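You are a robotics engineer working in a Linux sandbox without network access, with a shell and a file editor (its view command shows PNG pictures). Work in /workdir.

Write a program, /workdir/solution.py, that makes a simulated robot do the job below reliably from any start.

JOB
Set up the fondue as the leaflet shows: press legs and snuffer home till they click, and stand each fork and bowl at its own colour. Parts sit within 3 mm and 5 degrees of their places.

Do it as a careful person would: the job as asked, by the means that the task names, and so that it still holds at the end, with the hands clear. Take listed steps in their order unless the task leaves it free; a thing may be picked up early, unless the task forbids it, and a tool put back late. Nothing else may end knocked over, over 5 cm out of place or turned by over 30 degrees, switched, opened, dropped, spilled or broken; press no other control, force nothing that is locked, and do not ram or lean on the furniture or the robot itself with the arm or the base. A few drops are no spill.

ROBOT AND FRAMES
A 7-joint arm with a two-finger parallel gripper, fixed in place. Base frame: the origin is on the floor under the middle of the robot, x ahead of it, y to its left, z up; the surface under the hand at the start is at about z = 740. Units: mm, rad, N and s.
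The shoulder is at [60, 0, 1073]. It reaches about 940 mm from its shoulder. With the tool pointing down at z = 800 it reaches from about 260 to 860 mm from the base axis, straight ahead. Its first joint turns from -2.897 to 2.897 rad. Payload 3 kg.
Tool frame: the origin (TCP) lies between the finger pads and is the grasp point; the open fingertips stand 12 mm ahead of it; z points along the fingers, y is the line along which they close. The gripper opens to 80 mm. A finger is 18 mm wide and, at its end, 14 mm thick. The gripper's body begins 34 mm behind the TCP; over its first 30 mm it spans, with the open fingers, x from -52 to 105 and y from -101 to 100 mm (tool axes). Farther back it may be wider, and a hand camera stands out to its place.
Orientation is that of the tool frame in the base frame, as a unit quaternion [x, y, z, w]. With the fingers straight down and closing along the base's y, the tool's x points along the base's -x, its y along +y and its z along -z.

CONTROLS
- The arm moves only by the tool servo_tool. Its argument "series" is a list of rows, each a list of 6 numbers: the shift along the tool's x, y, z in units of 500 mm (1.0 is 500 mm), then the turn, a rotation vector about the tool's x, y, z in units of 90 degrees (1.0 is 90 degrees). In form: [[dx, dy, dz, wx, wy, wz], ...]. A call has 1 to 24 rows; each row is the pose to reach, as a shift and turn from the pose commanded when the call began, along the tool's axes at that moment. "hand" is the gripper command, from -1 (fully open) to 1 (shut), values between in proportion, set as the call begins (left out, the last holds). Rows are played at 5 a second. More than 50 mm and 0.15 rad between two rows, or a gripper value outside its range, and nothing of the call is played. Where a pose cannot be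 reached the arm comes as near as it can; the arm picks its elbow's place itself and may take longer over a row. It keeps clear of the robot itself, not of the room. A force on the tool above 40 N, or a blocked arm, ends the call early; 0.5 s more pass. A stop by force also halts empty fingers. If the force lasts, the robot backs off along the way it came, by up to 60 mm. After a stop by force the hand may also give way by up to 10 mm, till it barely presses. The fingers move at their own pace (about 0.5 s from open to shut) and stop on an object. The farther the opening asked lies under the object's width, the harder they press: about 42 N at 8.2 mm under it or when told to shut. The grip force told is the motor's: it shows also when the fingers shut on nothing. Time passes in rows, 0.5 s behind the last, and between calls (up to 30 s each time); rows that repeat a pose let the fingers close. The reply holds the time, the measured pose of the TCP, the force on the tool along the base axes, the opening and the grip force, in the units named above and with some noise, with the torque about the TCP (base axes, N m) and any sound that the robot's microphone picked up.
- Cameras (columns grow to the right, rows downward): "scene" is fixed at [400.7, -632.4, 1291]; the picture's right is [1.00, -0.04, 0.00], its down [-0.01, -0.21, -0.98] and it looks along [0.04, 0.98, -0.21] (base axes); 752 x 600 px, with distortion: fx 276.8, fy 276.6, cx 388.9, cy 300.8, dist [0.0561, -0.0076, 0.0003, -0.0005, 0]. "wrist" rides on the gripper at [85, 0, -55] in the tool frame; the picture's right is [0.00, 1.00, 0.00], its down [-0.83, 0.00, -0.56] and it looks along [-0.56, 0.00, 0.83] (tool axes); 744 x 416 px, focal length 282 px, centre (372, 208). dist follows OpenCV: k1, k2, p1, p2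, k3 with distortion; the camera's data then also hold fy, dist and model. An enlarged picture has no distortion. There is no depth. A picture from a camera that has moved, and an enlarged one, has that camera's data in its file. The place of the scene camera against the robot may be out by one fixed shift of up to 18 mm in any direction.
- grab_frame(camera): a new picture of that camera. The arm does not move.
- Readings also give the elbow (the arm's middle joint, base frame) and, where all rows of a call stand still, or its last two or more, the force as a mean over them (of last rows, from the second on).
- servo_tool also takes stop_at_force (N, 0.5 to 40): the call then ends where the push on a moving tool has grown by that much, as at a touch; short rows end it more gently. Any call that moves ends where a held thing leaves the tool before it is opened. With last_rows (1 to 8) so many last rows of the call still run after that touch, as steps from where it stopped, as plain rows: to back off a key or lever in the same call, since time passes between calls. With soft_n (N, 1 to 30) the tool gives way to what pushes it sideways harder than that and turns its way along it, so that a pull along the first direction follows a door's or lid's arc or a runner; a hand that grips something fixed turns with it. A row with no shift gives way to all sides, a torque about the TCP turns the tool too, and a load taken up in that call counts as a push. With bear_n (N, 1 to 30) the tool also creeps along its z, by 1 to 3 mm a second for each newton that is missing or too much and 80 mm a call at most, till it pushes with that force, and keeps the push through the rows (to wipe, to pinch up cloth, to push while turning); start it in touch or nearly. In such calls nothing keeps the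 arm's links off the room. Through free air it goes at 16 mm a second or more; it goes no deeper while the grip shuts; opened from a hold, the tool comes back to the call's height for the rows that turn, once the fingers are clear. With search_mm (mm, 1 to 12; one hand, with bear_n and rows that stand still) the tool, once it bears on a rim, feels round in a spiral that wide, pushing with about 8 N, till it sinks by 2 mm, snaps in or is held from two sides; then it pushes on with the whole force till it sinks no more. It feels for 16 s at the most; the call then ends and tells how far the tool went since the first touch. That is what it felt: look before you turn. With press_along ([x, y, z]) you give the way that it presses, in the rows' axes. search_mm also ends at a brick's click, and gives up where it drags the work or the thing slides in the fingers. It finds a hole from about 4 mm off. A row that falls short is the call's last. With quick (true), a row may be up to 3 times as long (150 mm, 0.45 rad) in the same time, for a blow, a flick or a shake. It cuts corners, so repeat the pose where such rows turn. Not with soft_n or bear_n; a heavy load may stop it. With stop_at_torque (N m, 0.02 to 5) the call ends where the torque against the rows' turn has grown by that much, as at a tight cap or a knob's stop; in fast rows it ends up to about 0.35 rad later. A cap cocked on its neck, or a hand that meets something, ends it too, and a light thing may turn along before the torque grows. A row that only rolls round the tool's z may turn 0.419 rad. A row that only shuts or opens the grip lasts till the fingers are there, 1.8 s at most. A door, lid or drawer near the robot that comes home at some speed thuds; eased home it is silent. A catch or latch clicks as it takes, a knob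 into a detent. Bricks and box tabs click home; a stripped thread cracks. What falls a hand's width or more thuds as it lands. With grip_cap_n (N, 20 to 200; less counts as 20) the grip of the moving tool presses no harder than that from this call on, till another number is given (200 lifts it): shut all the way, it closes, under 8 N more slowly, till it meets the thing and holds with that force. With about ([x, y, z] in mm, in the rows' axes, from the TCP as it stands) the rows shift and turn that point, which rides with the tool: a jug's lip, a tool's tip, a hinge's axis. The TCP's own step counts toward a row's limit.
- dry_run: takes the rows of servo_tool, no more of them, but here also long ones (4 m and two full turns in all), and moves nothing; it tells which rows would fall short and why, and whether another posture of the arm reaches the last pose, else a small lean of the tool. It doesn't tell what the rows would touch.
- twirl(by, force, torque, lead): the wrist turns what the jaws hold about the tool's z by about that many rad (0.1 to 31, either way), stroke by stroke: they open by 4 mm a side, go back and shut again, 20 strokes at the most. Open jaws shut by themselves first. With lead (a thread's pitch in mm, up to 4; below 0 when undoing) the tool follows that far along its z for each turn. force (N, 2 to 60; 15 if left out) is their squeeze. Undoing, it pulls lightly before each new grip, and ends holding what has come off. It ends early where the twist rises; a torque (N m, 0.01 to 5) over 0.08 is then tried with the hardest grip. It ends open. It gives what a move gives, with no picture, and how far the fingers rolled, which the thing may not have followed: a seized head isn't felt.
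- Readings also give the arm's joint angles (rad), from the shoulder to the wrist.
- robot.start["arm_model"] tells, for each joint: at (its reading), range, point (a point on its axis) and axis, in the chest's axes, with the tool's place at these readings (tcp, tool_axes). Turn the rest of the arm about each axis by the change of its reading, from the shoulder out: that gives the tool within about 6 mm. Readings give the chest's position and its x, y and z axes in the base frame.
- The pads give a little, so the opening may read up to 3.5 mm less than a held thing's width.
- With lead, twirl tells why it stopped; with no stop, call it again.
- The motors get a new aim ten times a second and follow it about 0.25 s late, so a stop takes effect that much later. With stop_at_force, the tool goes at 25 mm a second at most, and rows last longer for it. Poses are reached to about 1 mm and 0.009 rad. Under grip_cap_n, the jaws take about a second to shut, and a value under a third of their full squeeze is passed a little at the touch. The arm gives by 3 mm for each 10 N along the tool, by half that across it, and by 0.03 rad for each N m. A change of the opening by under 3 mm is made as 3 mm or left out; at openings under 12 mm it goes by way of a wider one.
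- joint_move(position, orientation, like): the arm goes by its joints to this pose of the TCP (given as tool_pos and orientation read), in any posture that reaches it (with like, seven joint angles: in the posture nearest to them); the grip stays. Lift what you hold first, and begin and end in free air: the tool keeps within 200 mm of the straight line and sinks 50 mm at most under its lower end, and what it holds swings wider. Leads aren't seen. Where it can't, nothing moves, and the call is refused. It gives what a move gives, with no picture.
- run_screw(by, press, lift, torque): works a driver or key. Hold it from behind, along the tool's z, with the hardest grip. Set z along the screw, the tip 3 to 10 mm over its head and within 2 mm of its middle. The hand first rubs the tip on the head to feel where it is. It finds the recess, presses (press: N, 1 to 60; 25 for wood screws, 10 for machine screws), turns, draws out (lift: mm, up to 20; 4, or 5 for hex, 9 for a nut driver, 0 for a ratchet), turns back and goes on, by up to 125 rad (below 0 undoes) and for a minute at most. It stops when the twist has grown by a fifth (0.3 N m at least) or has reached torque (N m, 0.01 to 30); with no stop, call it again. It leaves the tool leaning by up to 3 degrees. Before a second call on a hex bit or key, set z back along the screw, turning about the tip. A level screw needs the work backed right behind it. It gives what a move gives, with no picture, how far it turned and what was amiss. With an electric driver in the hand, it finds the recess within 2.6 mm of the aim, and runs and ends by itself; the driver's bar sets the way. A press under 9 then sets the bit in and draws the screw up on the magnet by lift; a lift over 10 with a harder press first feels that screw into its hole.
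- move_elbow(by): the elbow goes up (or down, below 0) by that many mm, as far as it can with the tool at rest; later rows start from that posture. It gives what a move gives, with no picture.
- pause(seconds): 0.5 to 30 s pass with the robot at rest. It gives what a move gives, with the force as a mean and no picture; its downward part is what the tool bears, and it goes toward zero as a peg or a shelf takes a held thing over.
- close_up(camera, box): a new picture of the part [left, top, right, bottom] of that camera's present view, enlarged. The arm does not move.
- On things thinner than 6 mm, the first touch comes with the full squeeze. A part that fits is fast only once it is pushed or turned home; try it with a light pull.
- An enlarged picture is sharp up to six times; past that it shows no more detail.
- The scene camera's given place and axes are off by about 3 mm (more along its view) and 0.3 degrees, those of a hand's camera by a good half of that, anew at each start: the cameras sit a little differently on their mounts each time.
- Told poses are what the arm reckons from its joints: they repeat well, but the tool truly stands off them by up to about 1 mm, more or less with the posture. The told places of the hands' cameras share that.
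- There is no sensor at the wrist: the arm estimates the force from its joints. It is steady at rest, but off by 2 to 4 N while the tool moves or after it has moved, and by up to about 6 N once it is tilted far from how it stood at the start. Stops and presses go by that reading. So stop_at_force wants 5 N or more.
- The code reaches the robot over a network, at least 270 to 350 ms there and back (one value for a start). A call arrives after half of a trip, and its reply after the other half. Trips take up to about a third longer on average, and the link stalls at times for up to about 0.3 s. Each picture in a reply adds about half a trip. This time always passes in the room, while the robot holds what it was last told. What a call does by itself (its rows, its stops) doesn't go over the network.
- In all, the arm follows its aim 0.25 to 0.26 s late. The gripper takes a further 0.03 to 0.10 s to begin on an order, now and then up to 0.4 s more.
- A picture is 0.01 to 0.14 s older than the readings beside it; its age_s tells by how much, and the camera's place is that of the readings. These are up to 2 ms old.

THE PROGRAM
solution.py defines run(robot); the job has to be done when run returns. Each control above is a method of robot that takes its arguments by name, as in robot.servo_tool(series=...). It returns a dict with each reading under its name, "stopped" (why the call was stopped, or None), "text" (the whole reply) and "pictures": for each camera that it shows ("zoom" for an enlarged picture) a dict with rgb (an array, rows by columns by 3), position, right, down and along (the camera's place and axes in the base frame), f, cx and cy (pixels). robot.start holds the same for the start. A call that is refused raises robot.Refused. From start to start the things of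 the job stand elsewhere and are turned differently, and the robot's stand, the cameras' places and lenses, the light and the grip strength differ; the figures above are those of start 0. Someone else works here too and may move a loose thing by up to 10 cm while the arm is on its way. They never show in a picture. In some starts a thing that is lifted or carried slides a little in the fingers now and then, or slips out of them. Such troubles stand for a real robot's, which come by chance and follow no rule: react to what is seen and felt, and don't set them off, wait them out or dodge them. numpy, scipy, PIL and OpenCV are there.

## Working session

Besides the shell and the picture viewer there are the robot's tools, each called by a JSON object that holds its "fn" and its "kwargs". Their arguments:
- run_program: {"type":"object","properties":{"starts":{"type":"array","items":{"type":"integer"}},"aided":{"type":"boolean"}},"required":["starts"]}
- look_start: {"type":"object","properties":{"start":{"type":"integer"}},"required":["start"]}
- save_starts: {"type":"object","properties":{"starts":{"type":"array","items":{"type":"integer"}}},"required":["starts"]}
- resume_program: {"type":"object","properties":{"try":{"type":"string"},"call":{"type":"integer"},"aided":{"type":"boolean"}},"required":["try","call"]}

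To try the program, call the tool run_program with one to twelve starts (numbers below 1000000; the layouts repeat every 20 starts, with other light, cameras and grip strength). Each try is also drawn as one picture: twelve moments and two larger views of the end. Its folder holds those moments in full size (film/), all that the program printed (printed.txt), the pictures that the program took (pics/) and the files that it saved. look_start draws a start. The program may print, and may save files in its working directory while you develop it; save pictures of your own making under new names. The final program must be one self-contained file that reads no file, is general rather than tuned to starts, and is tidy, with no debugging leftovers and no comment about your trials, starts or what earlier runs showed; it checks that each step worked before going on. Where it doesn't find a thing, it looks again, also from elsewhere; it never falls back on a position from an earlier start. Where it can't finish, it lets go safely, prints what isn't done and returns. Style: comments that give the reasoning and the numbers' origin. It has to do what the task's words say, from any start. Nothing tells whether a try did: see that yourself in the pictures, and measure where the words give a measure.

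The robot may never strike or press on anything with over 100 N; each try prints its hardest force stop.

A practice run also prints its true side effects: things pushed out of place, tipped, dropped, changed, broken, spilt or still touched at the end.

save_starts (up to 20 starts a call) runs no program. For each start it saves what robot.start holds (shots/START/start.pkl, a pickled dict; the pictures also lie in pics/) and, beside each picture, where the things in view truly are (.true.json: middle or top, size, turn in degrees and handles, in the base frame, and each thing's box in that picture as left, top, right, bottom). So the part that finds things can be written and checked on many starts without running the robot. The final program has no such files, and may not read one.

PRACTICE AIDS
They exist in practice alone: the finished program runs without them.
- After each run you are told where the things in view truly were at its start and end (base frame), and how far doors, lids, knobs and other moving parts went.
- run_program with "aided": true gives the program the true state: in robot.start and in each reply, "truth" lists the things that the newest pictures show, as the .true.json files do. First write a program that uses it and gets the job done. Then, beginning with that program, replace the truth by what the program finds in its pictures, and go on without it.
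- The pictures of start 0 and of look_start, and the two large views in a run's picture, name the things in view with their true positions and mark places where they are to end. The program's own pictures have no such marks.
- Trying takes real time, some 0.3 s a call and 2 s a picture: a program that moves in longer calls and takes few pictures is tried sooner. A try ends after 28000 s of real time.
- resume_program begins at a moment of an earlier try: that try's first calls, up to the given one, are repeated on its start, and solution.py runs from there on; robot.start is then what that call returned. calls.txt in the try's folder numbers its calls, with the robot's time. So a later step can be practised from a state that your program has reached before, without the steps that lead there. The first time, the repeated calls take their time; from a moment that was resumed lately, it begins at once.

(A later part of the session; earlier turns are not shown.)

```bash
cd /workdir && cat src/d_arm.py src/e_scene.py
```

```text
# ---------------------------------------------------------------------------------------------
# The arm
# ---------------------------------------------------------------------------------------------

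class Mishap(Exception):
    """A step did not go as it should."""


class Arm:
    """Moves in base-frame poses. Rows count from the pose last commanded, which is kept in `aim`;
    `tool` is the measured pose."""

    def __init__(self, robot):
        self.robot, self.chain, self.clicks = robot, Chain(robot.start), 0
        self.read(robot.start)
        self.aim = self.tool
        camera = camera_pose(robot.start["pictures"]["wrist"])
        self.mount = self.told_mount = inv(self.chain.tool) @ camera

    def read(self, reply):
        self.tool = pose(reply["tool_pos"], Rotation.from_quat(reply["orientation"]).as_matrix())
        self.joints, self.gap = np.array(reply["joint angles"]), reply["finger_gap"]
        self.clicks += any(line.startswith("heard") and ("snap" in line or "click" in line)
                           for line in reply["text"].splitlines())
        return reply["stopped"]

    def play(self, poses, **options):
        """One row for each pose. Says whether the touch asked for ended the move."""
        for first in range(0, len(poses), 24):
            rows = [inv(self.aim) @ T for T in poses[first:first + 24]]
            stopped = self.read(self.robot.servo_tool(
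                series=[[*(T[:3, 3] / 500), *(turn_vector(T[:3, :3]) / (90 * DEG))] for T in rows],
                **options))
            start, self.aim = self.aim, self.aim @ rows[-1]
            if stopped and "as much as was asked" in stopped:
                line = unit(self.aim[:3, 3] - start[:3, 3])
                self.aim = shifted(start, line * (line @ (self.tool[:3, 3] - start[:3, 3])))
                return True
            if stopped:
                self.aim = self.tool
                raise Mishap(stopped.split(";")[0])
        return False

    def move(self, way, pace=40, **options):
        """Through free air, pace mm a row. At a joint limit the arm falls short without a word,
        so the end is checked; poses are normally reached to 1 mm and 0.009 rad."""
        distance, angle = np.max([apart(self.aim, T) for T in way], 0)
        if distance > 0.1 or angle > 0.001 or options:
            self.play(subdivided([self.aim, *way], pace, min(pace / 250, 0.14)), **options)
        distance, angle = apart(self.tool, self.aim)
        if distance > 6 or angle > 0.06:
            self.aim = self.tool
            raise Mishap(f"the arm fell {distance:.0f} mm short")

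    def rise(self, by, pace=25):
        self.move([shifted(self.aim, UP * by)], pace)

    def lower(self, by, pace, force=7, **options):
        """Straight down until a touch; says whether there was one. The force reading wanders by
        up to 4 N in motion, hence 7 N. Short rows keep the overshoot small."""
        return self.play(subdivided([self.aim, shifted(self.aim, -UP * by)], pace, 1),
                         stop_at_force=force, **options)

    def correct(self, goal, point=(0, 0, 0)):
        """Brings the measured tool to the goal, and above all this point (tool frame) of it."""
        if apart(self.tool, goal)[1] > 0.008 or apart(self.tool, goal)[0] > 2:
            self.move([goal @ inv(self.tool) @ self.aim], 12)
        for _ in range(3):
            off = carried(goal, point) - carried(self.tool, point)
            if norm(off[:2]) < 0.35 and abs(off[2]) < 1.5:
                break
            self.play([shifted(self.aim, off * min(1, 10 / norm(off)))])

    def jump(self, T, posture):
        stopped = self.read(self.robot.joint_move(
            position=list(T[:3, 3]), orientation=list(Rotation.from_matrix(T[:3, :3]).as_quat()),
            like=list(posture)))
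        self.aim = self.tool
        if stopped:
            raise Mishap(stopped.split(";")[0])

    def fingers(self, opening):
        self.play([self.aim], hand=hand_for(opening))

    def view(self, points=None):
        """A wrist picture, enlarged (up to the sharp six times) on the points if given."""
        whole = self.robot.start["pictures"]["wrist"]
        size, zoom = np.array(whole["rgb"].shape[1::-1]), 1
        if points is not None:
            v = carried(inv(self.tool @ self.mount), points)
            at = np.clip((whole["cx"], whole["cy"]) + whole["f"] * v[:, :2]
                         / np.maximum(v[:, 2:], 1), 0, size)
            zoom = min(6, *(size / (np.ptp(at, axis=0) + 24)))
        if zoom < 1.25:
            picture = self.robot.grab_frame(camera="wrist")["pictures"]["wrist"]
        else:
            half = size / zoom / 2
            middle = np.clip((at.min(0) + at.max(0)) / 2, half, size - half)
            corners = [int(round(c)) for c in (*(middle - half), *(middle + half))]
            picture = self.robot.close_up(camera="wrist", box=corners)["pictures"]["zoom"]
        return View(picture, self.told_mount, self.mount, self.gap)


def hand_for(opening):
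    return float(np.clip(1 - opening / 40, -1, 1))


# ---------------------------------------------------------------------------------------------
# The parts, how each is held, and what is known of them
# ---------------------------------------------------------------------------------------------

# tool: its pose in the part's frame; width: of what is pinched; opening: for coming down over it.
Grip = namedtuple("Grip", "cost tool width opening")
ROUND = 48  # how many turns about its axis are tried for a part that may stand any way round


def flank_grips(height, width, opening, tilts, outs=(0,), cost=0.0):
    """Grips across a round part's axis, the first tilt being the best. `out` draws the hand back
    from the axis: for room beside the stove, or for the fingertips over a part that lies flat."""
    return [Grip(cost + abs(tilt - tilts[0]) / 20 + out / 8,
                 tool_pose((-np.sign(tilt) * out, 0, height), 0, tilt * DEG), width, opening)
            for tilt in tilts for out in outs if tilt or not out]


def wall_grips(radius, height, width, opening, bearings):
    """Grips from above on the wall of a part that is too wide for the fingers."""
    return [Grip(abs(a - bearings[0]) / 40,
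                 tool_pose(radius * heading(a * DEG) + UP * height, (a + side) * DEG),
                 width, opening) for a in bearings for side in (90, -90)]


class Part(Thing):
    """base, offset: its seat, as the thing that carries it and the place on that (board's axes).
    entry: how far above the seat it first meets that thing. folds: in how many ways it fits.
    rest: its height as it is laid out; girth: its axis's height if it can lie on its side."""

    def __init__(self, name, shape, base, offset, entry, grips, folds=ROUND, clicks=False,
                 rest=TRAY, girth=None):
        super().__init__(name, shape)
        self.base, self.offset, self.entry, self.grips = base, np.array(offset), entry, grips
        self.folds, self.clicks, self.rest, self.girth = folds, clicks, rest, girth
        self.packed = shape  # how it looks where it is laid out
        self.untouched = True  # it rests as it was laid out, so its height and tilt are known
        self.last_seen, self.view, self.disproved, self.done = None, None, [], False


def make_parts(board, tubes, coasters):
    """The parts in the leaflet's order. Forks and bowls are taken from the far end of their rows,
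    so that none has to be carried over one that stands already."""
    burner = Part("burner", BURNER, board, UP * DECK, 6,
                  flank_grips(23, 56, 74, (0, 15, -15, 30, -30, 45, -45)), girth=28)
    snuffer = Part("snuffer", SNUFFER, burner, UP * 26, 9,
                   flank_grips(25.5, 16, 36, (0,)) + flank_grips(27.5, 16, 36, (12, -12), cost=1)
                   + flank_grips(13, 56, 72, (0, 15, -15, 30, -30, 45, -45), cost=2), clicks=True)
    leg_grips = (flank_grips(64, 13, 28, (0, 12, -12, 24, -24, 36, -36))
                 + flank_grips(58, 13, 28, (-45, 45, -60), (8.5,), cost=2))
    legs = [Part(f"leg {i + 1}", LEG, board, socket + UP * 21, 8, leg_grips, clicks=True, girth=6.5)
            for i, socket in enumerate(SOCKETS)]
    for leg in legs:
        leg.packed = LEG_IN_CUP
    ring = Part("ring", RING, board, UP * 97, 8, wall_grips(62, 10, 22, 34, (0, 20, -20)),
                folds=4, rest=RAILS)
    pot = Part("pot", POT, ring, UP * 4, 5, wall_grips(64.3, 68, 3.4, 24, (90, 65, 115, 40, 140)),
               folds=2)
    # With the camera on the handle's side, it looks down along the upright fork at the tube.
    fork_grips = flank_grips(174, 12, 17.5, (-70, -62), (2, 8.5))
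    forks = [Part(f"{colour} fork", fork_shape(colour), board, place + UP * DECK, 55, fork_grips,
                  rest=24, girth=6) for colour, place in tubes]
    bowl_grips = flank_grips(29, 56, 68, (30, 24, 36, -50), (4,))
    bowls = [Part(f"{colour} bowl", bowl_shape(colour), board, place + UP * DECK, 6, bowl_grips)
             for colour, place in coasters]
    return [burner, snuffer, *legs, ring, pot, *forks, *bowls]


# How far a pose may be off (see fit): on a known level face, or resting in any way.
LEVEL = (3, 3, 0.5, 0.003, 0.003, 0.05)
ASKEW = (3, 3, 4, 0.1, 0.1, 0.1)
MATCH, SURE = 0.45, 0.66  # the least score of a true match, and one that no false match reaches


class Scene:
    """What is known about the table."""

    def __init__(self, shoulder):
        self.shoulder = shoulder
        self.board, self.parts, self.fittings = Thing("board", BOARD), [], []

    def things(self, but=None):
        return [thing for thing in (self.board, *self.parts, *self.fittings)
                if thing.pose is not None and thing is not but]

    def relief(self, but=None):
        return Relief(self.board.pose, self.things(but), self.shoulder)

    def seat(self, part, like=None):
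        """Where the part belongs; of the ways it fits there, the one nearest to `like`."""
        axes = self.board.pose[:3, :3]
        if like is not None:
            angle = turn_vector(axes.T @ upright(like)[:3, :3])[2]
            off = 0 if part.folds == ROUND else wrapped(angle, 2 * np.pi / part.folds)
            axes = axes @ turn(UP * (angle - off))
        return pose(part.base.pose[:3, 3] + self.board.pose[:3, :3] @ part.offset, axes)

    def shift(self, thing, T):
        """Gives a thing a new pose; what has been set on it goes along."""
        for part in self.parts:
            if part.done and part.base is thing:
                self.shift(part, T @ inv(thing.pose) @ part.pose)
        thing.pose = T

    def refined(self, views, thing, T, spread, reach=0.0, shape=None):
        """The thing's pose near T, looked for within reach, and its score in the last view."""
        shape = shape or thing.shape
        others = [other for other in self.things(thing)
                  if not (shape is LEG_IN_CUP and other.shape is CUP)
                  and any(view.overlapping([other], carried(T, shape.hull)) for view in views)]
        if reach:
            T = match_near(views[-1], shape, T, reach, spread, others)
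        T = fit(views, shape, T, spread, others, pose(carried(T, shape.probe)))
        return T, score(views[-1], shape, T, others)

    def ruled_out(self, part, T):
        """Whether the part can't be at T: something else is there, or a look has disproved it."""
        axis = carried(T, np.outer(np.linspace(0.1, 0.9, 9), UP * part.shape.height))
        return (any(other.shape.holds(carried(inv(other.pose), axis), 2).mean() > 0.3
                    for other in self.things(part) if other.shape is not CUP)
                or any(norm(axis[4] - place) < 12 for place in part.disproved))

    def postures(self, part, anyhow):
        """The ways in which the part may rest, as poses with its probe over the origin."""
        table, yaw = self.board.pose[2, 3], bearing(self.board.pose[:3, 0])
        floors = [TRAY / 2, DECK] if anyhow else []
        turns = np.arange(0, 360, 7.5) * DEG
        spins = [0] if part.folds == ROUND else turns[:ROUND // part.folds:2]
        if part.entry > 20:  # a fork cannot stand on its tines
            found = [lying(yaw + a, table + part.rest)
                     for a in (turns if anyhow else np.arange(-102, -77, 4) * DEG)]
        else:
            found = [spin(yaw + a, UP * (table + z)) for a in spins for z in {part.rest, *floors}]
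        if part.girth:
            found += [lying(a, table + z + part.girth) for a in turns for z in floors]
        return [shifted(T, -carried(T, part.shape.probe) * (1, 1, 0)) for T in found]

    def candidates(self, view, part, centre, reach, anyhow):
        """Likely poses of the part within reach of centre, with their scores, the best first."""
        shape, view = part.shape if anyhow else part.packed, view.without(self.things(part))
        found = [self.refined([view], part, T, ASKEW if anyhow else LEVEL, 6, shape)
                 for T in sweep(view, shape, self.postures(part, anyhow), centre, reach,
                                3.3 if anyhow else 2.5, 6)]
        return sorted((f for f in found if not self.ruled_out(part, f[0])), key=lambda f: -f[1])


def places_by_colour(views, board, places, spots, colours):
    """Pairs each colour with the place on the board whose spots show the most of it."""
    votes = np.zeros((len(places), len(colours)))
    for view in views:
        for i, place in enumerate(places):
            at = view.index(view.pixels(carried(board, place + spots)))
            votes[i] += [view.painted(colour)[at].mean() for colour in colours]
    return [(colours[k], places[i]) for i, k in zip(*linear_sum_assignment(-votes))]


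def calibrated(views, board, told_mount):
    """The board's pose and the camera's true mount that best explain all views. In each view the
    board is first fitted freely; its edges' pixels there are what is to be explained."""
    seen = []
    for view in views:
        T = fit([view], BOARD, board, (6, 6, 6, 0.03, 0.03, 0.03), reaches=(4, 2.5, 1.5, 0.8))
        points = BOARD.outline(T, view.eye)[0][::12]
        points = points[view.shows(carried(T, points))]
        if score(view, BOARD, T) > 0.7 * MATCH:
            seen.append((view, points, view.pixels(carried(T, points))))

    def unpacked(x):
        # The mount is good to about 1.5 mm and 0.003 rad; the board lies level.
        return (shifted(board, 10 * x[:3]) @ spin(0.05 * x[3]),
                told_mount @ pose(1.5 * x[4:7], turn(0.003 * x[7:])))

    def misses(x):
        T, mount = unpacked(x)
        out = [x]
        for view, points, pixels in seen:
            view.remount(mount)
            # All of a view's points share the error of the arm's pose, about half a pixel.
            out.append((view.pixels(carried(T, points)) - pixels).ravel()
                       / (0.5 * np.sqrt(len(points) / 4)))
        return np.concatenate(out)

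    return unpacked(least_squares(misses, np.zeros(10)).x)
```

```bash
cd /workdir && cat src/f_job.py; cat dev/hook.py
```

```text
# ---------------------------------------------------------------------------------------------
# The job
# ---------------------------------------------------------------------------------------------

HOVER = 70  # from this far above a grip, the part is in the middle of the wrist camera's picture
HIGH = TABLE + 380  # joint moves sink 50 mm at most, and the leaflet's top is 280 over the table
JUMP = 1.0  # the cost of changing the arm's posture

# grip: the tool in the part's frame is `tool`; way: the carry; jump: the change of posture first.
Plan = namedtuple("Plan", "cost grip tool way jump")


class Job:
    def __init__(self, robot):
        self.arm = Arm(robot)
        self.chain, self.scene = self.arm.chain, Scene(self.arm.chain.shoulder)
        self.board = self.scene.board
        self.held = None  # the pose of the part in the fingers, in the tool frame
        self.origin, self.opening = None, 80  # where the tool took it, and how wide it was open

    # -- Getting about -------------------------------------------------------------------------

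    def staging(self, T):
        """A pose high over T, at a distance from the shoulder where the arm has postures to
        choose from."""
        out = (carried(T, (0, 0, -207)) - self.chain.shoulder) * (1, 1, 0)
        return at_height(shifted(T, unit(out) * np.clip(norm(out), 400, 560) - out), HIGH)

    def arrival(self, relief, start, onward=()):
        """The cost of coming to start in a posture that lasts through the onward poses, and the
        joint move (pose, posture) that is needed for it, if any."""
        def way_from(T):
            return [T, *(stretch[0] for stretch in relief.travel(T, start)), *onward]

        cost = strain(self.chain.follow(self.arm.joints[None], way_from(self.arm.aim), relief)[1])[0]
        if cost > JUMP:
            # Postures that suit the way's end are followed backwards to its beginning.
            way = way_from(self.staging(start))
            q, slack = self.chain.postures(way[-1][None], 64, relief, varied=True)
            q, least = self.chain.follow(q, way[::-1], relief)
            q = q[np.minimum(slack, least) > 0.06]
            if len(q):
                costs = (JUMP + strain(self.chain.follow(q, way, relief)[1])
                         + 0.03 * abs(q - self.arm.joints).sum(1))
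                if costs.min() < cost:
                    return costs.min(), (way[0], q[costs.argmin()])
        return cost, None

    def go(self, relief, goal, jump):
        if jump:
            here = self.arm.aim
            for top in (self.staging(here), *(at_height(here, HIGH - d) for d in (0, 50, 100, 150))):
                way = [stretch[0] for stretch in relief.travel(here, top)]
                if self.chain.follow(self.arm.joints[None], [here, *way], relief)[1][0] > 0.01:
                    for T in way:
                        self.arm.move([T])
                    break
            self.arm.jump(*jump)
        for stretch in relief.travel(self.arm.aim, goal):
            self.arm.move(stretch)

    def pose_costs(self, relief, poses, gap, floor=TRAY):
        """For each tool pose, what it costs in room for the hand and in strain on the arm."""
        costs = relief.tightness(poses, gap, floor)
        # The fingers close about level, and point down or sideways.
        costs[(abs(poses[:, 2, 1]) > 0.3) | (poses[:, 2, 2] > -0.15)] = np.inf
        free = np.isfinite(costs)
        if free.any():
            slack = self.chain.postures(poses[free], 8, relief)[1].reshape(-1, 8).max(1)
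            costs[free] += 0.5 * strain(slack)
        return costs

    def look_at(self, target, distance, facing=None, tilt=-20):
        """Points the wrist camera at the target, if possible towards this bearing and with this
        tilt of the tool in degrees (at -34 the camera looks straight down)."""
        relief, poses, costs = self.scene.relief(), [], []
        for a in np.arange(0, 360, 15) * DEG:
            for change in (0, -12, 12, 24):
                T = tool_pose(target, a, (tilt + change) * DEG)
                # A little before the picture's middle, as the fingers hide its far side.
                poses.append(shifted(T, target - carried(T @ self.arm.mount,
                                                         (0, -0.12 * distance, distance))))
                costs.append(abs(change) / 20 + (0.4 * apart(T, self.arm.aim)[1] if facing is None
                                                 else 2 * abs(wrapped(a - facing))))
        poses = np.array(poses)
        costs, best = costs + self.pose_costs(relief, poses, 80), (np.inf,)
        for i in np.argsort(costs)[:10]:
            if costs[i] < best[0]:
                cost, jump = self.arrival(relief, poses[i])
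                best = min(best, (costs[i] + cost, i, jump), key=lambda b: b[0])
        if len(best) == 1:
            raise Mishap("no place to look from")
        self.go(relief, poses[best[1]], best[2])

    # -- Finding things ------------------------------------------------------------------------

    def find_board(self):
        """Looks for the board's round edge and then for the turn at which its fittings match:
        first from where the arm stands, then from high up in a fan of directions."""
        arm = self.arm
        for degrees in (None, 25, 0, 50, -25, 75, -50):
            if degrees is not None:
                a = degrees * DEG
                T = tool_pose(self.chain.shoulder * (1, 1, 0) + 450 * heading(a) + UP * HIGH,
                              a, -12 * DEG)
                arm.jump(T, (a, -0.2, 0, 2.1, 0, 0.9, 0))
            view, found = arm.view(), []
            ahead = view.eye + view.camera[:3, 2] * (TABLE - view.eye[2]) / view.camera[2, 2]
            for T in sweep(view, BOARD_EDGE, [pose(UP * TABLE)], ahead, 400, 4, 3):
                T = best_match(view, BOARD, [T @ spin(a * DEG) for a in range(0, 360, 3)],
                               grid(8, 2.7), 2.7)
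                found.append(self.scene.refined([view], self.board, T, (5, 5, 5, 1e-4, 1e-4, 0.05), 4))
            if found and max(f[1] for f in found) > 0.8 * MATCH:
                self.board.pose = max(found, key=lambda f: f[1])[0]
                return
        raise Mishap("the board is nowhere to be seen")

    def study_board(self):
        """Views from four sides give the camera's mount, the board's pose and its colours."""
        ahead, views = bearing(self.board.pose[:3, 1]), []
        for side, tilt in ((0, -32), (75, -8), (0, 8), (-75, -8)):
            self.look_at(self.board.middle, 250, ahead + side * DEG, tilt)
            views.append(self.arm.view())
        self.board.pose = self.scene.refined(views[-1:], self.board, self.board.pose,
                                             (5, 5, 5, 1e-4, 1e-4, 0.05), 8)[0]
        self.board.pose, self.arm.mount = calibrated(views, self.board.pose, self.arm.told_mount)
        tubes = places_by_colour(views, self.board.pose, TUBES, np.vstack(
            [circle(0, 0, 75, 7.2, 8)[0], np.outer((50, 56, 62), UP)]), FORK_COLOURS)
        coasters = places_by_colour(views, self.board.pose, COASTERS,
                                    circle(0, 0, 25, 31.2, 24)[0], BOWL_COLOURS)
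        self.scene.parts = make_parts(self.board, tubes, coasters)

    def pick_out(self, view, parts, centre, reach, anyhow, least):
        """Notes those of the parts that match better than least in the view. Gives the places of
        the doubtful matches, the best first."""
        doubts = []
        for part in parts:
            if part.pose is None:
                found = self.scene.candidates(view, part, centre, reach, anyhow)
                if found and found[0][1] > least:
                    part.pose, part.untouched, part.view = found[0][0], not anyhow, view
                    if part.untouched and part.packed is LEG_IN_CUP:
                        self.scene.fittings.append(Thing("cup", CUP, part.pose))
                else:
                    doubts += [(value, carried(T, part.shape.hull)) for T, value in found]
        return [hull for value, hull in sorted(doubts, key=lambda d: -d[0]) if value > 0.5 * MATCH]

    def hunt(self, parts, centre, reach, anyhow=False, sides=3):
        """Looks over a round patch, from one side after another, until the parts are found. The
        surroundings of doubtful matches are enlarged and searched again."""
        centre, facing = np.r_[centre[:2], self.board.pose[2, 3] + CLUTTER], None
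        for _ in range(sides):
            if all(part.pose is not None for part in parts):
                break
            self.look_at(centre, 1.5 * reach, facing)
            facing, enlarged = bearing(-self.arm.tool[:3, 0]) + 120 * DEG, []
            for hull in self.pick_out(self.arm.view(), parts, centre, reach, anyhow, SURE):
                middle = hull.mean(0)
                if (len(enlarged) < 3 and any(part.pose is None for part in parts)
                        and all(norm(middle - other) > 45 for other in enlarged)):
                    enlarged.append(middle)
                    view = self.arm.view(np.vstack([hull, circle(*middle, 70, 8)[0]]))
                    self.pick_out(view, parts, middle, 90, anyhow, 1.1 * MATCH)

    def survey(self):
        """The parts lie on two trays, one on either side of the board."""
        stove, table_ware = self.scene.parts[:8], self.scene.parts[8:]
        for parts, side in ((table_ware[::-1], -1), (stove[::-1], 1)):
            self.hunt(parts, carried(self.board.pose, (310 * side, -20, 0)), 220)
        # The legs are all alike: the nearest is taken first, which frees the others.
        legs = [part for part in stove if part.shape is LEG and part.pose is not None]
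        for leg, T in zip(legs, sorted((leg.pose for leg in legs), key=lambda T: norm(T[:2, 3]))):
            leg.pose = T

    def find(self, part):
        """Looks for a part that was moved or dropped: near its last place, then everywhere."""
        patches = [(carried(self.board.pose, (x, y, 0)), 190) for x, y in (
            (0, 0), (250, -60), (-250, -60), (400, 80), (-400, 80))]
        if part.last_seen is not None:
            patches.sort(key=lambda patch: norm(patch[0] - part.last_seen))
            patches.insert(0, (part.last_seen, 150))
        part.disproved = []
        for centre, reach in patches:
            for _ in range(3):
                self.hunt([part], centre, reach, True, 2)
                if part.pose is None:
                    break
                if self.confirm(part):
                    return
                part.disproved.append(part.middle)
                part.pose = None
        raise Mishap("it is nowhere to be seen")

    def confirm(self, part):
        """A second view, across the first, gives the part's height and tilt, or disproves it."""
        first = part.view
        self.look_at(part.middle, 190, bearing(first.camera[:3, 2]) + 90 * DEG, -8)
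        second = self.arm.view(np.vstack([part.hull - 20 * UP, part.hull + 20 * UP]))
        ray = unit(part.middle - first.eye)
        T = best_match(second, part.shape, [part.pose], np.outer(np.arange(-24, 25, 1.5), ray), 1.5)
        T = self.scene.refined([second], part, T, ASKEW, 4)[0]
        part.pose, value = self.scene.refined([first, second], part, T, ASKEW)
        return value > MATCH

    # -- One part's cycle ----------------------------------------------------------------------

    def plan(self, part):
        """The cheapest grip, turn at the start and turn at the seat, with the carry between."""
        relief, best = self.scene.relief(part), Plan(np.inf, *[None] * 4)
        spins = np.array([spin(2 * np.pi * i / part.folds) for i in range(part.folds)])
        floor = min(TRAY, part.hull[:, 2].min() - self.board.pose[2, 3])
        for grip in sorted(part.grips, key=lambda grip: grip.cost):
            if grip.cost > best.cost - 0.3:
                break
            picks, places = (T @ spins @ grip.tool for T in (part.pose, self.scene.seat(part)))
            costs = self.pose_costs(relief, picks, grip.opening, floor)[:, None]
            if np.isinf(costs).all():
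                continue
            costs = costs + self.pose_costs(relief, places, grip.width + 8)
            cosines = (np.einsum("iab,jab->ij", picks[:, :3, :3], places[:, :3, :3]) - 1) / 2
            costs += grip.cost + 0.3 * np.arccos(np.clip(cosines, -1, 1))
            costs += 0.1 * np.array([[apart(T, self.arm.aim)[1]] for T in picks])
            cloud = np.vstack([HAND, finger_points(grip.width),
                               carried(inv(grip.tool), part.shape.hull)])
            for _ in range(6):
                i, j = np.unravel_index(costs.argmin(), costs.shape)
                if not costs[i, j] < best.cost - 0.3:
                    break
                for effort, way in relief.carries(picks[i], places[j], cloud)[:4]:
                    if costs[i, j] + effort < best.cost - 0.3:
                        cost, jump = self.arrival(relief, shifted(picks[i], UP * HOVER), [
                            picks[i], *way, places[j]])
                        if cost + costs[i, j] + effort < best.cost:
                            best = Plan(cost + costs[i, j] + effort, grip, spins[i] @ grip.tool,
                                        way, jump)
                near = [np.cos(2 * np.pi * (np.arange(part.folds) - k) / part.folds) > 0.85
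                        for k in (i, j)]
                costs[np.ix_(*near)] = np.inf
        if best.grip is None:
            raise Mishap("no grip takes it to its seat")
        return best

    def take(self, part, plan):
        """Looks from above and again from between the fingers, since it may have been moved."""
        arm, scene, spread = self.arm, self.scene, LEVEL if part.untouched else ASKEW
        self.go(scene.relief(), shifted(part.pose @ plan.tool, UP * HOVER), plan.jump)
        shape, views = part.packed if part.untouched else part.shape, [arm.view()]
        T, value = scene.refined(views, part, part.pose, spread, 8, shape)
        if value < MATCH:
            raise Mishap("it is not where it was")
        part.pose = T
        arm.correct(shifted(part.pose @ plan.tool, UP * HOVER))
        self.opening = plan.grip.opening
        for by, pace in ((HOVER - 25, 15), (25, 3)):
            goal = arm.aim[2, 3] - by
            if arm.lower(by, pace, hand=hand_for(plan.grip.opening)):
                if arm.aim[2, 3] - goal > 7 or by > 25:
                    raise Mishap("the fingers met something")
                arm.rise(1)
        views.append(arm.view())
        T, value = scene.refined(views, part, part.pose, spread, 3, shape)
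        if value < 0.7 * MATCH:
            raise Mishap("it is not between the fingers")
        part.pose = T
        arm.correct(at_height(part.pose @ plan.tool, arm.tool[2, 3]))
        arm.fingers(0)
        if not -4 < arm.gap - plan.grip.width < 2 or arm.gap < 0.8:
            raise Mishap(f"the fingers closed to {arm.gap:.0f} mm")
        # The fingers centre the part between them.
        self.held = inv(arm.tool) @ part.pose
        self.held[1, 3] -= (self.held @ plan.tool)[1, 3]
        self.origin, part.untouched = arm.aim, False

    def bring(self, part, plan):
        """Up, across and down are separate calls, because the arm cuts corners within one."""
        arm = self.arm
        arm.move([at_height(arm.aim, plan.way[0][2, 3])], 15)
        arm.move(plan.way[1:], 30)
        above = (arm.tool @ self.held)[2, 3] - self.scene.seat(part)[2, 3] - part.entry - 12
        if above > 4 and arm.lower(above, 10):
            arm.rise(8)

    def see_held(self, view, part):
        """Measures how the part sits in the fingers. Their pads fix it across the gap; along them
        it may have slid and pitched."""
        others, frame = self.scene.things(part), view.tool
        T = frame @ self.held
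        pitched = [frame @ pose(axes=turn((0, a * DEG, 0))) @ self.held for a in range(-16, 17, 2)]
        slid = best_match(view, part.shape, pitched, grid(12, 1.2, frame[:3, 0], frame[:3, 2]), 1.0)
        found = [fit([view], part.shape, start, (2, 0.4, 2, 0.015, 0.04, 0.015), others, frame)
                 for start in (T, slid)]
        values = [score(view, part.shape, T, others) + bonus for T, bonus in zip(found, (0.04, 0))]
        if max(values) > 0.6 * MATCH:
            self.held = inv(frame) @ found[np.argmax(values)]
        part.pose = frame @ self.held

    def align(self, part, height):
        """Brings the part over its seat. Part and seat are measured in the same picture, so most
        of the arm's and the camera's errors cancel."""
        arm, scene = self.arm, self.scene
        for _ in range(4):
            part.pose = arm.tool @ self.held
            around = carried(scene.seat(part), circle(0, 0, part.entry, 25, 8)[0])
            view = arm.view(np.vstack([part.hull, around]))
            self.see_held(view, part)
            T, value = scene.refined([view], part.base, part.base.pose,
                                     (1.5, 1.5, 0.4, 1e-4, 1e-4, 0.003), 3)
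            if value > 0.6 * MATCH:
                scene.shift(part.base, T)
            goal = shifted(scene.seat(part, part.pose), UP * height)
            distance, angle = apart(part.pose, at_height(goal, part.pose[2, 3]))
            arm.correct(goal @ inv(self.held), self.held[:3, 3])
            if distance < 3 and angle < 2 * DEG:
                return

    def put(self, part):
        """Feels the part down into its seat and presses it home if it is one that clicks."""
        arm = self.arm

        def above():
            return (arm.tool @ self.held)[2, 3] - self.scene.seat(part)[2, 3]

        for _ in range(3):
            self.align(part, part.entry + 10)
            clicks = arm.clicks
            # The arm gives 2 mm before it feels 7 N, so the aim lies under the seat.
            arm.lower(above() + 6, 2)
            if part.clicks and above() < part.entry - 1.5:
                for force in (20, 33):
                    if arm.clicks == clicks:
                        arm.lower(above() + 18, 2, force)
            if arm.clicks > clicks if part.clicks else above() < 2:
                return
            arm.rise(part.entry + 10 - above(), 10)
        raise Mishap("it does not go into its seat")

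    def let_go(self, part, opening):
        arm = self.arm
        part.pose, self.held = arm.tool @ self.held, None
        arm.fingers(opening)
        arm.rise(HOVER, 15)
        if np.isfinite(self.scene.relief().tightness(arm.tool[None], 80)[0]):
            arm.fingers(80)

    def is_home(self, part):
        """Within the task's 3 mm and 5 degrees, less what a measurement may be off."""
        distance, angle = apart(part.pose, self.scene.seat(part, part.pose))
        return distance < 2.7 and angle < 4.5 * DEG

    def sits(self, part):
        seat = self.scene.seat(part, part.pose)
        part.view = self.arm.view()
        T, value = self.scene.refined([part.view], part, seat, (2, 2, 0.7, 0.02, 0.02, 0.03), 3)
        if value > 0.7 * MATCH:
            part.pose = T
        return value > 0.7 * MATCH and self.is_home(part)

    def recover(self, part):
        """Leaves the hand empty and clear. A part that is still held goes back where it was."""
        arm = self.arm
        if self.held is not None and arm.gap > 0.8:
            cloud = np.vstack([HAND, carried(self.held, part.shape.hull)])
            way = self.scene.relief(part).carries(arm.aim, self.origin, cloud)[0][1]
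            with suppress(Mishap):
                arm.move(way[:1], 15)
                arm.move(way[1:], 30)
            with suppress(Mishap):
                arm.lower(arm.aim[2, 3] - self.origin[2, 3] + 15, 4)
        if self.held is not None:
            part.pose, self.held = arm.tool @ self.held, None
        if part.pose is not None:
            part.last_seen, part.pose = carried(part.pose, part.shape.probe), None
        with suppress(Mishap):
            arm.fingers(max(self.opening, arm.gap))
            arm.rise(max(self.board.pose[2, 3] + 160 - arm.aim[2, 3], 20), 15)
            arm.fingers(80)

    def install(self, part):
        for _ in range(3):
            try:
                if part.pose is None:
                    self.find(part)
                    if not part.clicks and self.is_home(part):
                        return True
                plan = self.plan(part)
                self.take(part, plan)
                self.bring(part, plan)
                self.put(part)
                self.let_go(part, plan.grip.width + 8)
                if self.sits(part) or part.clicks:
                    return True
                raise Mishap("it does not sit right")
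            except (Mishap, self.arm.robot.Refused) as mishap:
                print(f"{part.name}: {mishap}")
                self.recover(part)
        return False


def run(robot):
    job = Job(robot)
    job.find_board()
    job.study_board()
    job.survey()
    for part in job.scene.parts:
        part.done = job.install(part)
        if not part.done:
            break


# ======================= DEV HOOK (never part of the final program) =======================
import pickle as _pk, time as _tm, functools as _ft, traceback as _tb
_T0=_tm.time(); _S={'n':0,'job':None,'views':0,'truth':{}, 'log':[]}
def _b(T):
    j=_S['job']
    if T is None: return 'None'
    B=j.board.pose if j.board.pose is not None else np.eye(4); L=inv(B)@T
    return '(%.1f %.1f %.1f lean %.1f yaw %.0f)'%(*L[:3,3],lean(L)/DEG,bearing(L[:3,0])/DEG)
def _p(*a): print('[%d %.0fs]'%(_S['n'],_tm.time()-_T0),*a,flush=True)
class _Rec:
    def __init__(s,r): s.r=r; s.start=r.start; s.Refused=r.Refused; _S['log'].append(('start',{},s.slim(r.start)))
    def slim(s,d):
        d=dict(d)
        if 'pictures' in d: d['pictures']={k:dict(v,rgb=cv2.imencode('.png',np.asarray(v['rgb']))[1]) for k,v in d['pictures'].items() if k!='scene'}
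        return d
    def __getattr__(s,k):
        def f(**kw):
            _S['n']+=1; d=getattr(s.r,k)(**kw); _S['log'].append((k,kw,s.slim(d)))
            heard=[l for l in d['text'].split('\n') if l.startswith('heard')]
            if d.get('stopped') or heard: _p('   ',k,'STOP',(d.get('stopped') or '')[:75],heard,'z',d['tool_pos'][2],'gap',d['finger_gap'])
            return d
        return f
def _wrap(cls,name,after=None,before=None):
    g=getattr(cls,name) if cls else globals()[name]
    @_ft.wraps(g)
    def f(*a,**k):
        if before: before(*a,**k)
        t=_tm.time()
        try: r=g(*a,**k)
        except Mishap as m:
            if not getattr(m,'told',0): _p('MISHAP in',name,m); m.told=1
            raise
        if after: after(r,_tm.time()-t,*a,**k)
        return r
    if cls: setattr(cls,name,f)
    else: globals()[name]=f
def _draw(view,shape,T,others=(),col=(255,0,255)):
    if not hasattr(view,'dbg'): return
    P,_=shape.outline(T,view.eye,others); P=carried(T,P)
    if len(P):
        for u in view.pixels(P)[view.shows(P)]: cv2.circle(view.dbg,(int(u[0]*16),int(u[1]*16)),12,col,-1,cv2.LINE_AA,4)
    cv2.imwrite('ov%03d.jpg'%view.n,view.dbg[::-1,::-1])
def _view(r,t,arm,*a,**k):
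    r.n=_S['n']; r.dbg=np.clip(r.image[:,:,::-1],0,255).astype(np.uint8).copy(); cv2.imwrite('ov%03d.jpg'%r.n,r.dbg[::-1,::-1])
def _refined(r,t,sc,views,thing,T,spread,reach=0,shape=None):
    if _S.get('quiet'): return
    _p('   see',thing.name,'v%d'%getattr(views[-1],'n',-1),_b(r[0]),'score %.2f'%r[1],'moved',(r[0][:3,3]-T[:3,3]).round(1)); _draw(views[-1],shape or thing.shape,r[0],sc.things(thing))
def _cand(r,t,sc,view,part,*a):
    _S['quiet']=0; _p('   cand',part.name,'v%d %.1fs'%(view.n,t),' | '.join('%s %.2f'%(_b(T),v) for T,v in r[:3]))
    if r: _draw(view,part.shape,r[0][0])
def _held(r,t,job,view,part,*a):
    D=job.held@inv(_S['h0']); _p('   held',part.name,'v%d'%view.n,'shift',D[:3,3].round(1),'turn',(turn_vector(D[:3,:3])/DEG).round(1),'score %.2f'%score(view,part.shape,view.tool@job.held,job.scene.things(part)),_b(part.pose)); _draw(view,part.shape,view.tool@job.held,col=(0,255,0))
def _plan(r,t,job,part,*a,**k):
    _p('PLAN',part.name,_b(part.pose),'%.1fs cost %.2f grip %.2f'%(t,r.cost,r.grip.cost),'pick',_b(part.pose@r.tool),'end',_b(r.way[-1]),'n',len(r.way),'jump',r.jump is not None)
_wrap(Arm,'view',_view); _wrap(Scene,'refined',_refined); _wrap(Scene,'candidates',_cand,lambda *a:_S.update(quiet=1))
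_wrap(Job,'see_held',_held,lambda job,*a:_S.update(h0=job.held.copy())); _wrap(Job,'plan',_plan)
_wrap(Job,'__init__',before=lambda j,r:_S.update(job=j))
_wrap(Job,'study_board',lambda r,t,j:_p('BOARD',j.board.pose[:3,3].round(1),'%.2f'%(bearing(j.board.pose[:3,0])/DEG),'mount',(inv(j.arm.told_mount)@j.arm.mount)[:3,3].round(2),turn_vector((inv(j.arm.told_mount)@j.arm.mount)[:3,:3]).round(4),[p.name for p in j.scene.parts[8:]]))
_wrap(Job,'survey',lambda r,t,j:_p('SURVEY missing',[p.name for p in j.scene.parts if p.pose is None]))
_wrap(Job,'take',lambda r,t,j,p,*a:_p('  took gap',j.arm.gap,'held',(j.held@a[0].tool)[:3,3].round(1)))
_wrap(Job,'align',lambda r,t,j,p,*a:_p('  aligned off',((j.arm.tool@j.held)[:3,3]-j.scene.seat(p)[:3,3]).round(1),'lean %.1f'%(lean(j.arm.tool@j.held)/DEG)))
_wrap(Job,'put',lambda r,t,j,p,*a:_p('  put off',((j.arm.tool@j.held)[:3,3]-j.scene.seat(p)[:3,3]).round(1)))
_wrap(Job,'sits',lambda r,t,j,p,*a:_p('  SITS',p.name,r,'off',(p.middle-carried(j.scene.seat(p),p.shape.middle)).round(1) if p.pose is not None else None))
_wrap(Arm,'jump',lambda r,t,a,T,q:_p('   jump err',abs(a.joints-q).max().round(2)))
for _n in ('bring','let_go','look_at','go','find','hunt'): _wrap(Job,_n)
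_run=run
def run(robot):
    try:
        if globals().get('ONLY_SURVEY'):
            j=Job(_Rec(robot)); j.find_board(); j.study_board(); j.survey()
        else: _run(_Rec(robot))
    except Exception: print(_tb.format_exc())
    finally:
        _pk.dump(_S['log'],open('log.pkl','wb')); _p('END cpu %.0f'%_tm.process_time())
```

{"fn": "run_program", "kwargs": {"starts": [3]}}

```text
start 3: the program ran to its end; ended at 423 s after 257 calls; force stops 2, the hardest at 74 N; side effects: none; picture: runs/012_start3/film.png
truly, at the start (base frame, mm): fondue board middle [467.0, 325.0, 777.0], turned -45.0 degrees; fondue burner middle [651.0, -49.0, 761.0], turned -45.0 degrees; pot ring middle [575.0, 76.0, 756.0], turned -45.0 degrees; fondue pot middle [699.0, 190.0, 781.0], turned -45.0 degrees; fondue fork middle [144.0, 606.0, 764.0], turned -43.0 degrees; fondue fork middle [166.0, 585.0, 764.0], turned -43.0 degrees; fondue fork middle [189.0, 563.0, 764.0], turned -43.0 degrees; fondue fork middle [211.0, 542.0, 764.0], turned -43.0 degrees; fondue fork middle [234.0, 521.0, 764.0], turned -43.0 degrees; fondue fork middle [256.0, 499.0, 764.0], turned -43.0 degrees; sauce bowl middle [232.0, 385.0, 762.0], turned -43.0 degrees; sauce bowl middle [301.0, 458.0, 762.0], turned -43.0 degrees; sauce bowl middle [370.0, 530.0, 762.0], turned -43.0 degrees; burner snuffer middle [714.0, 14.0, 757.0], turned -45.0 degrees; stove leg middle [759.0, 90.0, 786.0], turned -45.0 degrees; stove leg middle [790.0, 59.0, 786.0], turned -45.0 degrees
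truly, at the end (base frame, mm): fondue board middle [468.0, 324.0, 777.0], turned -45.0 degrees; fondue burner middle [468.0, 324.0, 777.0], turned -39.0 degrees; pot ring middle [469.0, 324.0, 842.0], turned -45.0 degrees; fondue pot middle [471.0, 327.0, 881.0], turned -45.0 degrees; fondue fork middle [144.0, 606.0, 764.0], turned -43.0 degrees; fondue fork middle [166.0, 585.0, 764.0], turned -43.0 degrees; fondue fork middle [189.0, 563.0, 764.0], turned -43.0 degrees; fondue fork middle [211.0, 542.0, 764.0], turned -43.0 degrees; fondue fork middle [234.0, 521.0, 764.0], turned -43.0 degrees; fondue fork middle [256.0, 499.0, 764.0], turned -43.0 degrees; sauce bowl middle [232.0, 385.0, 762.0], turned -43.0 degrees; sauce bowl middle [301.0, 458.0, 762.0], turned -43.0 degrees; sauce bowl middle [370.0, 530.0, 762.0], turned -43.0 degrees; burner snuffer middle [468.0, 324.0, 800.0], turned -46.0 degrees; stove leg middle [468.0, 386.0, 803.0], turned -38.0 degrees; stove leg middle [530.0, 324.0, 803.0], turned -47.0 degrees
ft [-0.3 -0.6  0.2] turn [-0.3 -0.1 -0. ] score 0.79 (-0.8 0.9 119.2 lean 0.3 yaw 0)
[205 537s]    see board v205 (0.1 -0.0 -0.2 lean 0.0 yaw -0) score 0.86 moved [ 0.  -0.1 -0.2]
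[209 546s]   aligned off [ 0.2  0.5 18.7] lean 0.4
[210 555s]     servo_tool STOP stopped in row 13: the force on the tool changed by as much as was asked; t [] z 846.7 gap 22.3
[210 555s]   put off [ 0.4 -0.   0.5]
[214 562s]    see ring v214 (0.7 -0.0 97.0 lean 0.1 yaw 0) score 0.72 moved [ 0.4 -0.5  0. ]
[214 562s]   SITS ring True off [ 0.4 -0.5  0. ]
[214 563s] PLAN pot (257.6 68.9 4.0 lean 0.1 yaw -0) 0.3s cost 0.75 grip 0.00 pick (257.4 4.7 72.1 lean 179.9 yaw 180) end (0.7 -64.3 186.2 lean 180.0 yaw 180) n 2 jump False
[217 569s]    see pot v217 (257.5 69.0 3.9 lean 0.1 yaw -0) score 0.88 moved [-0.1  0.2 -0.1]
[224 581s]    see pot v224 (257.5 69.1 3.9 lean 0.2 yaw -2) score 0.85 moved [ 0.1  0.  -0. ]
[229 588s]   took gap 2.9 held [-0.2  0.   1.5]
[232 600s]    held pot v232 shift [-5.7  1.7  3.2] turn [ 0.8 -0.9 -0.8] score 0.73 (6.2 0.5 111.4 lean 1.9 yaw 0)
[232 600s]    see ring v232 (0.8 0.1 96.4 lean 0.1 yaw 0) score 0.36 moved [ 0.2  0.  -0.6]
[237 611s]    held pot v237 shift [-0.7  0.1 -0.4] turn [ 0.3 -0.3 -0.6] score 0.76 (1.9 0.8 115.2 lean 0.7 yaw 1)
[237 611s]    see ring v237 (1.0 -0.0 96.9 lean 0.1 yaw 0) score 0.26 moved [ 0.  -0.3  0.5]
[241 620s]   aligned off [-0.1  0.8 14.7] lean 0.4
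[242 626s]     servo_tool STOP stopped in row 10: the force on the tool changed by as much as was asked; t [] z 914.2 gap 2.9
[242 626s]   put off [-0.8  0.4  0.8]
[246 635s]    see pot v246 (-4.1 -3.7 102.8 lean 3.2 yaw -3) score 0.84 moved [-6.2  0.8  2.4]
[246 635s]   SITS pot False off [-4.   0.8  2.4]
pot: it does not sit right
[250 642s]     servo_tool STOP stopped in row 3: the force on the tool passed its limit at 74 N (the readi [] z 928.9 gap 79.9
[250 642s] MISHAP in go stopped in row 3: the force on the tool passed its limit at 74 N (the readings are from after the stop)
pot: stopped in row 3: the force on the tool passed its limit at 74 N (the readings are from after the stop)
[254 651s]     servo_tool STOP stopped in row 1: the force on the tool passed its limit at 66 N (the readi [] z 928.8 gap 79.9
[254 651s] MISHAP in go stopped in row 1: the force on the tool passed its limit at 66 N (the readings are from after the stop)
pot: stopped in row 1: the force on the tool passed its limit at 66 N (the readings are from after the stop)
[257 657s] END cpu 28
```

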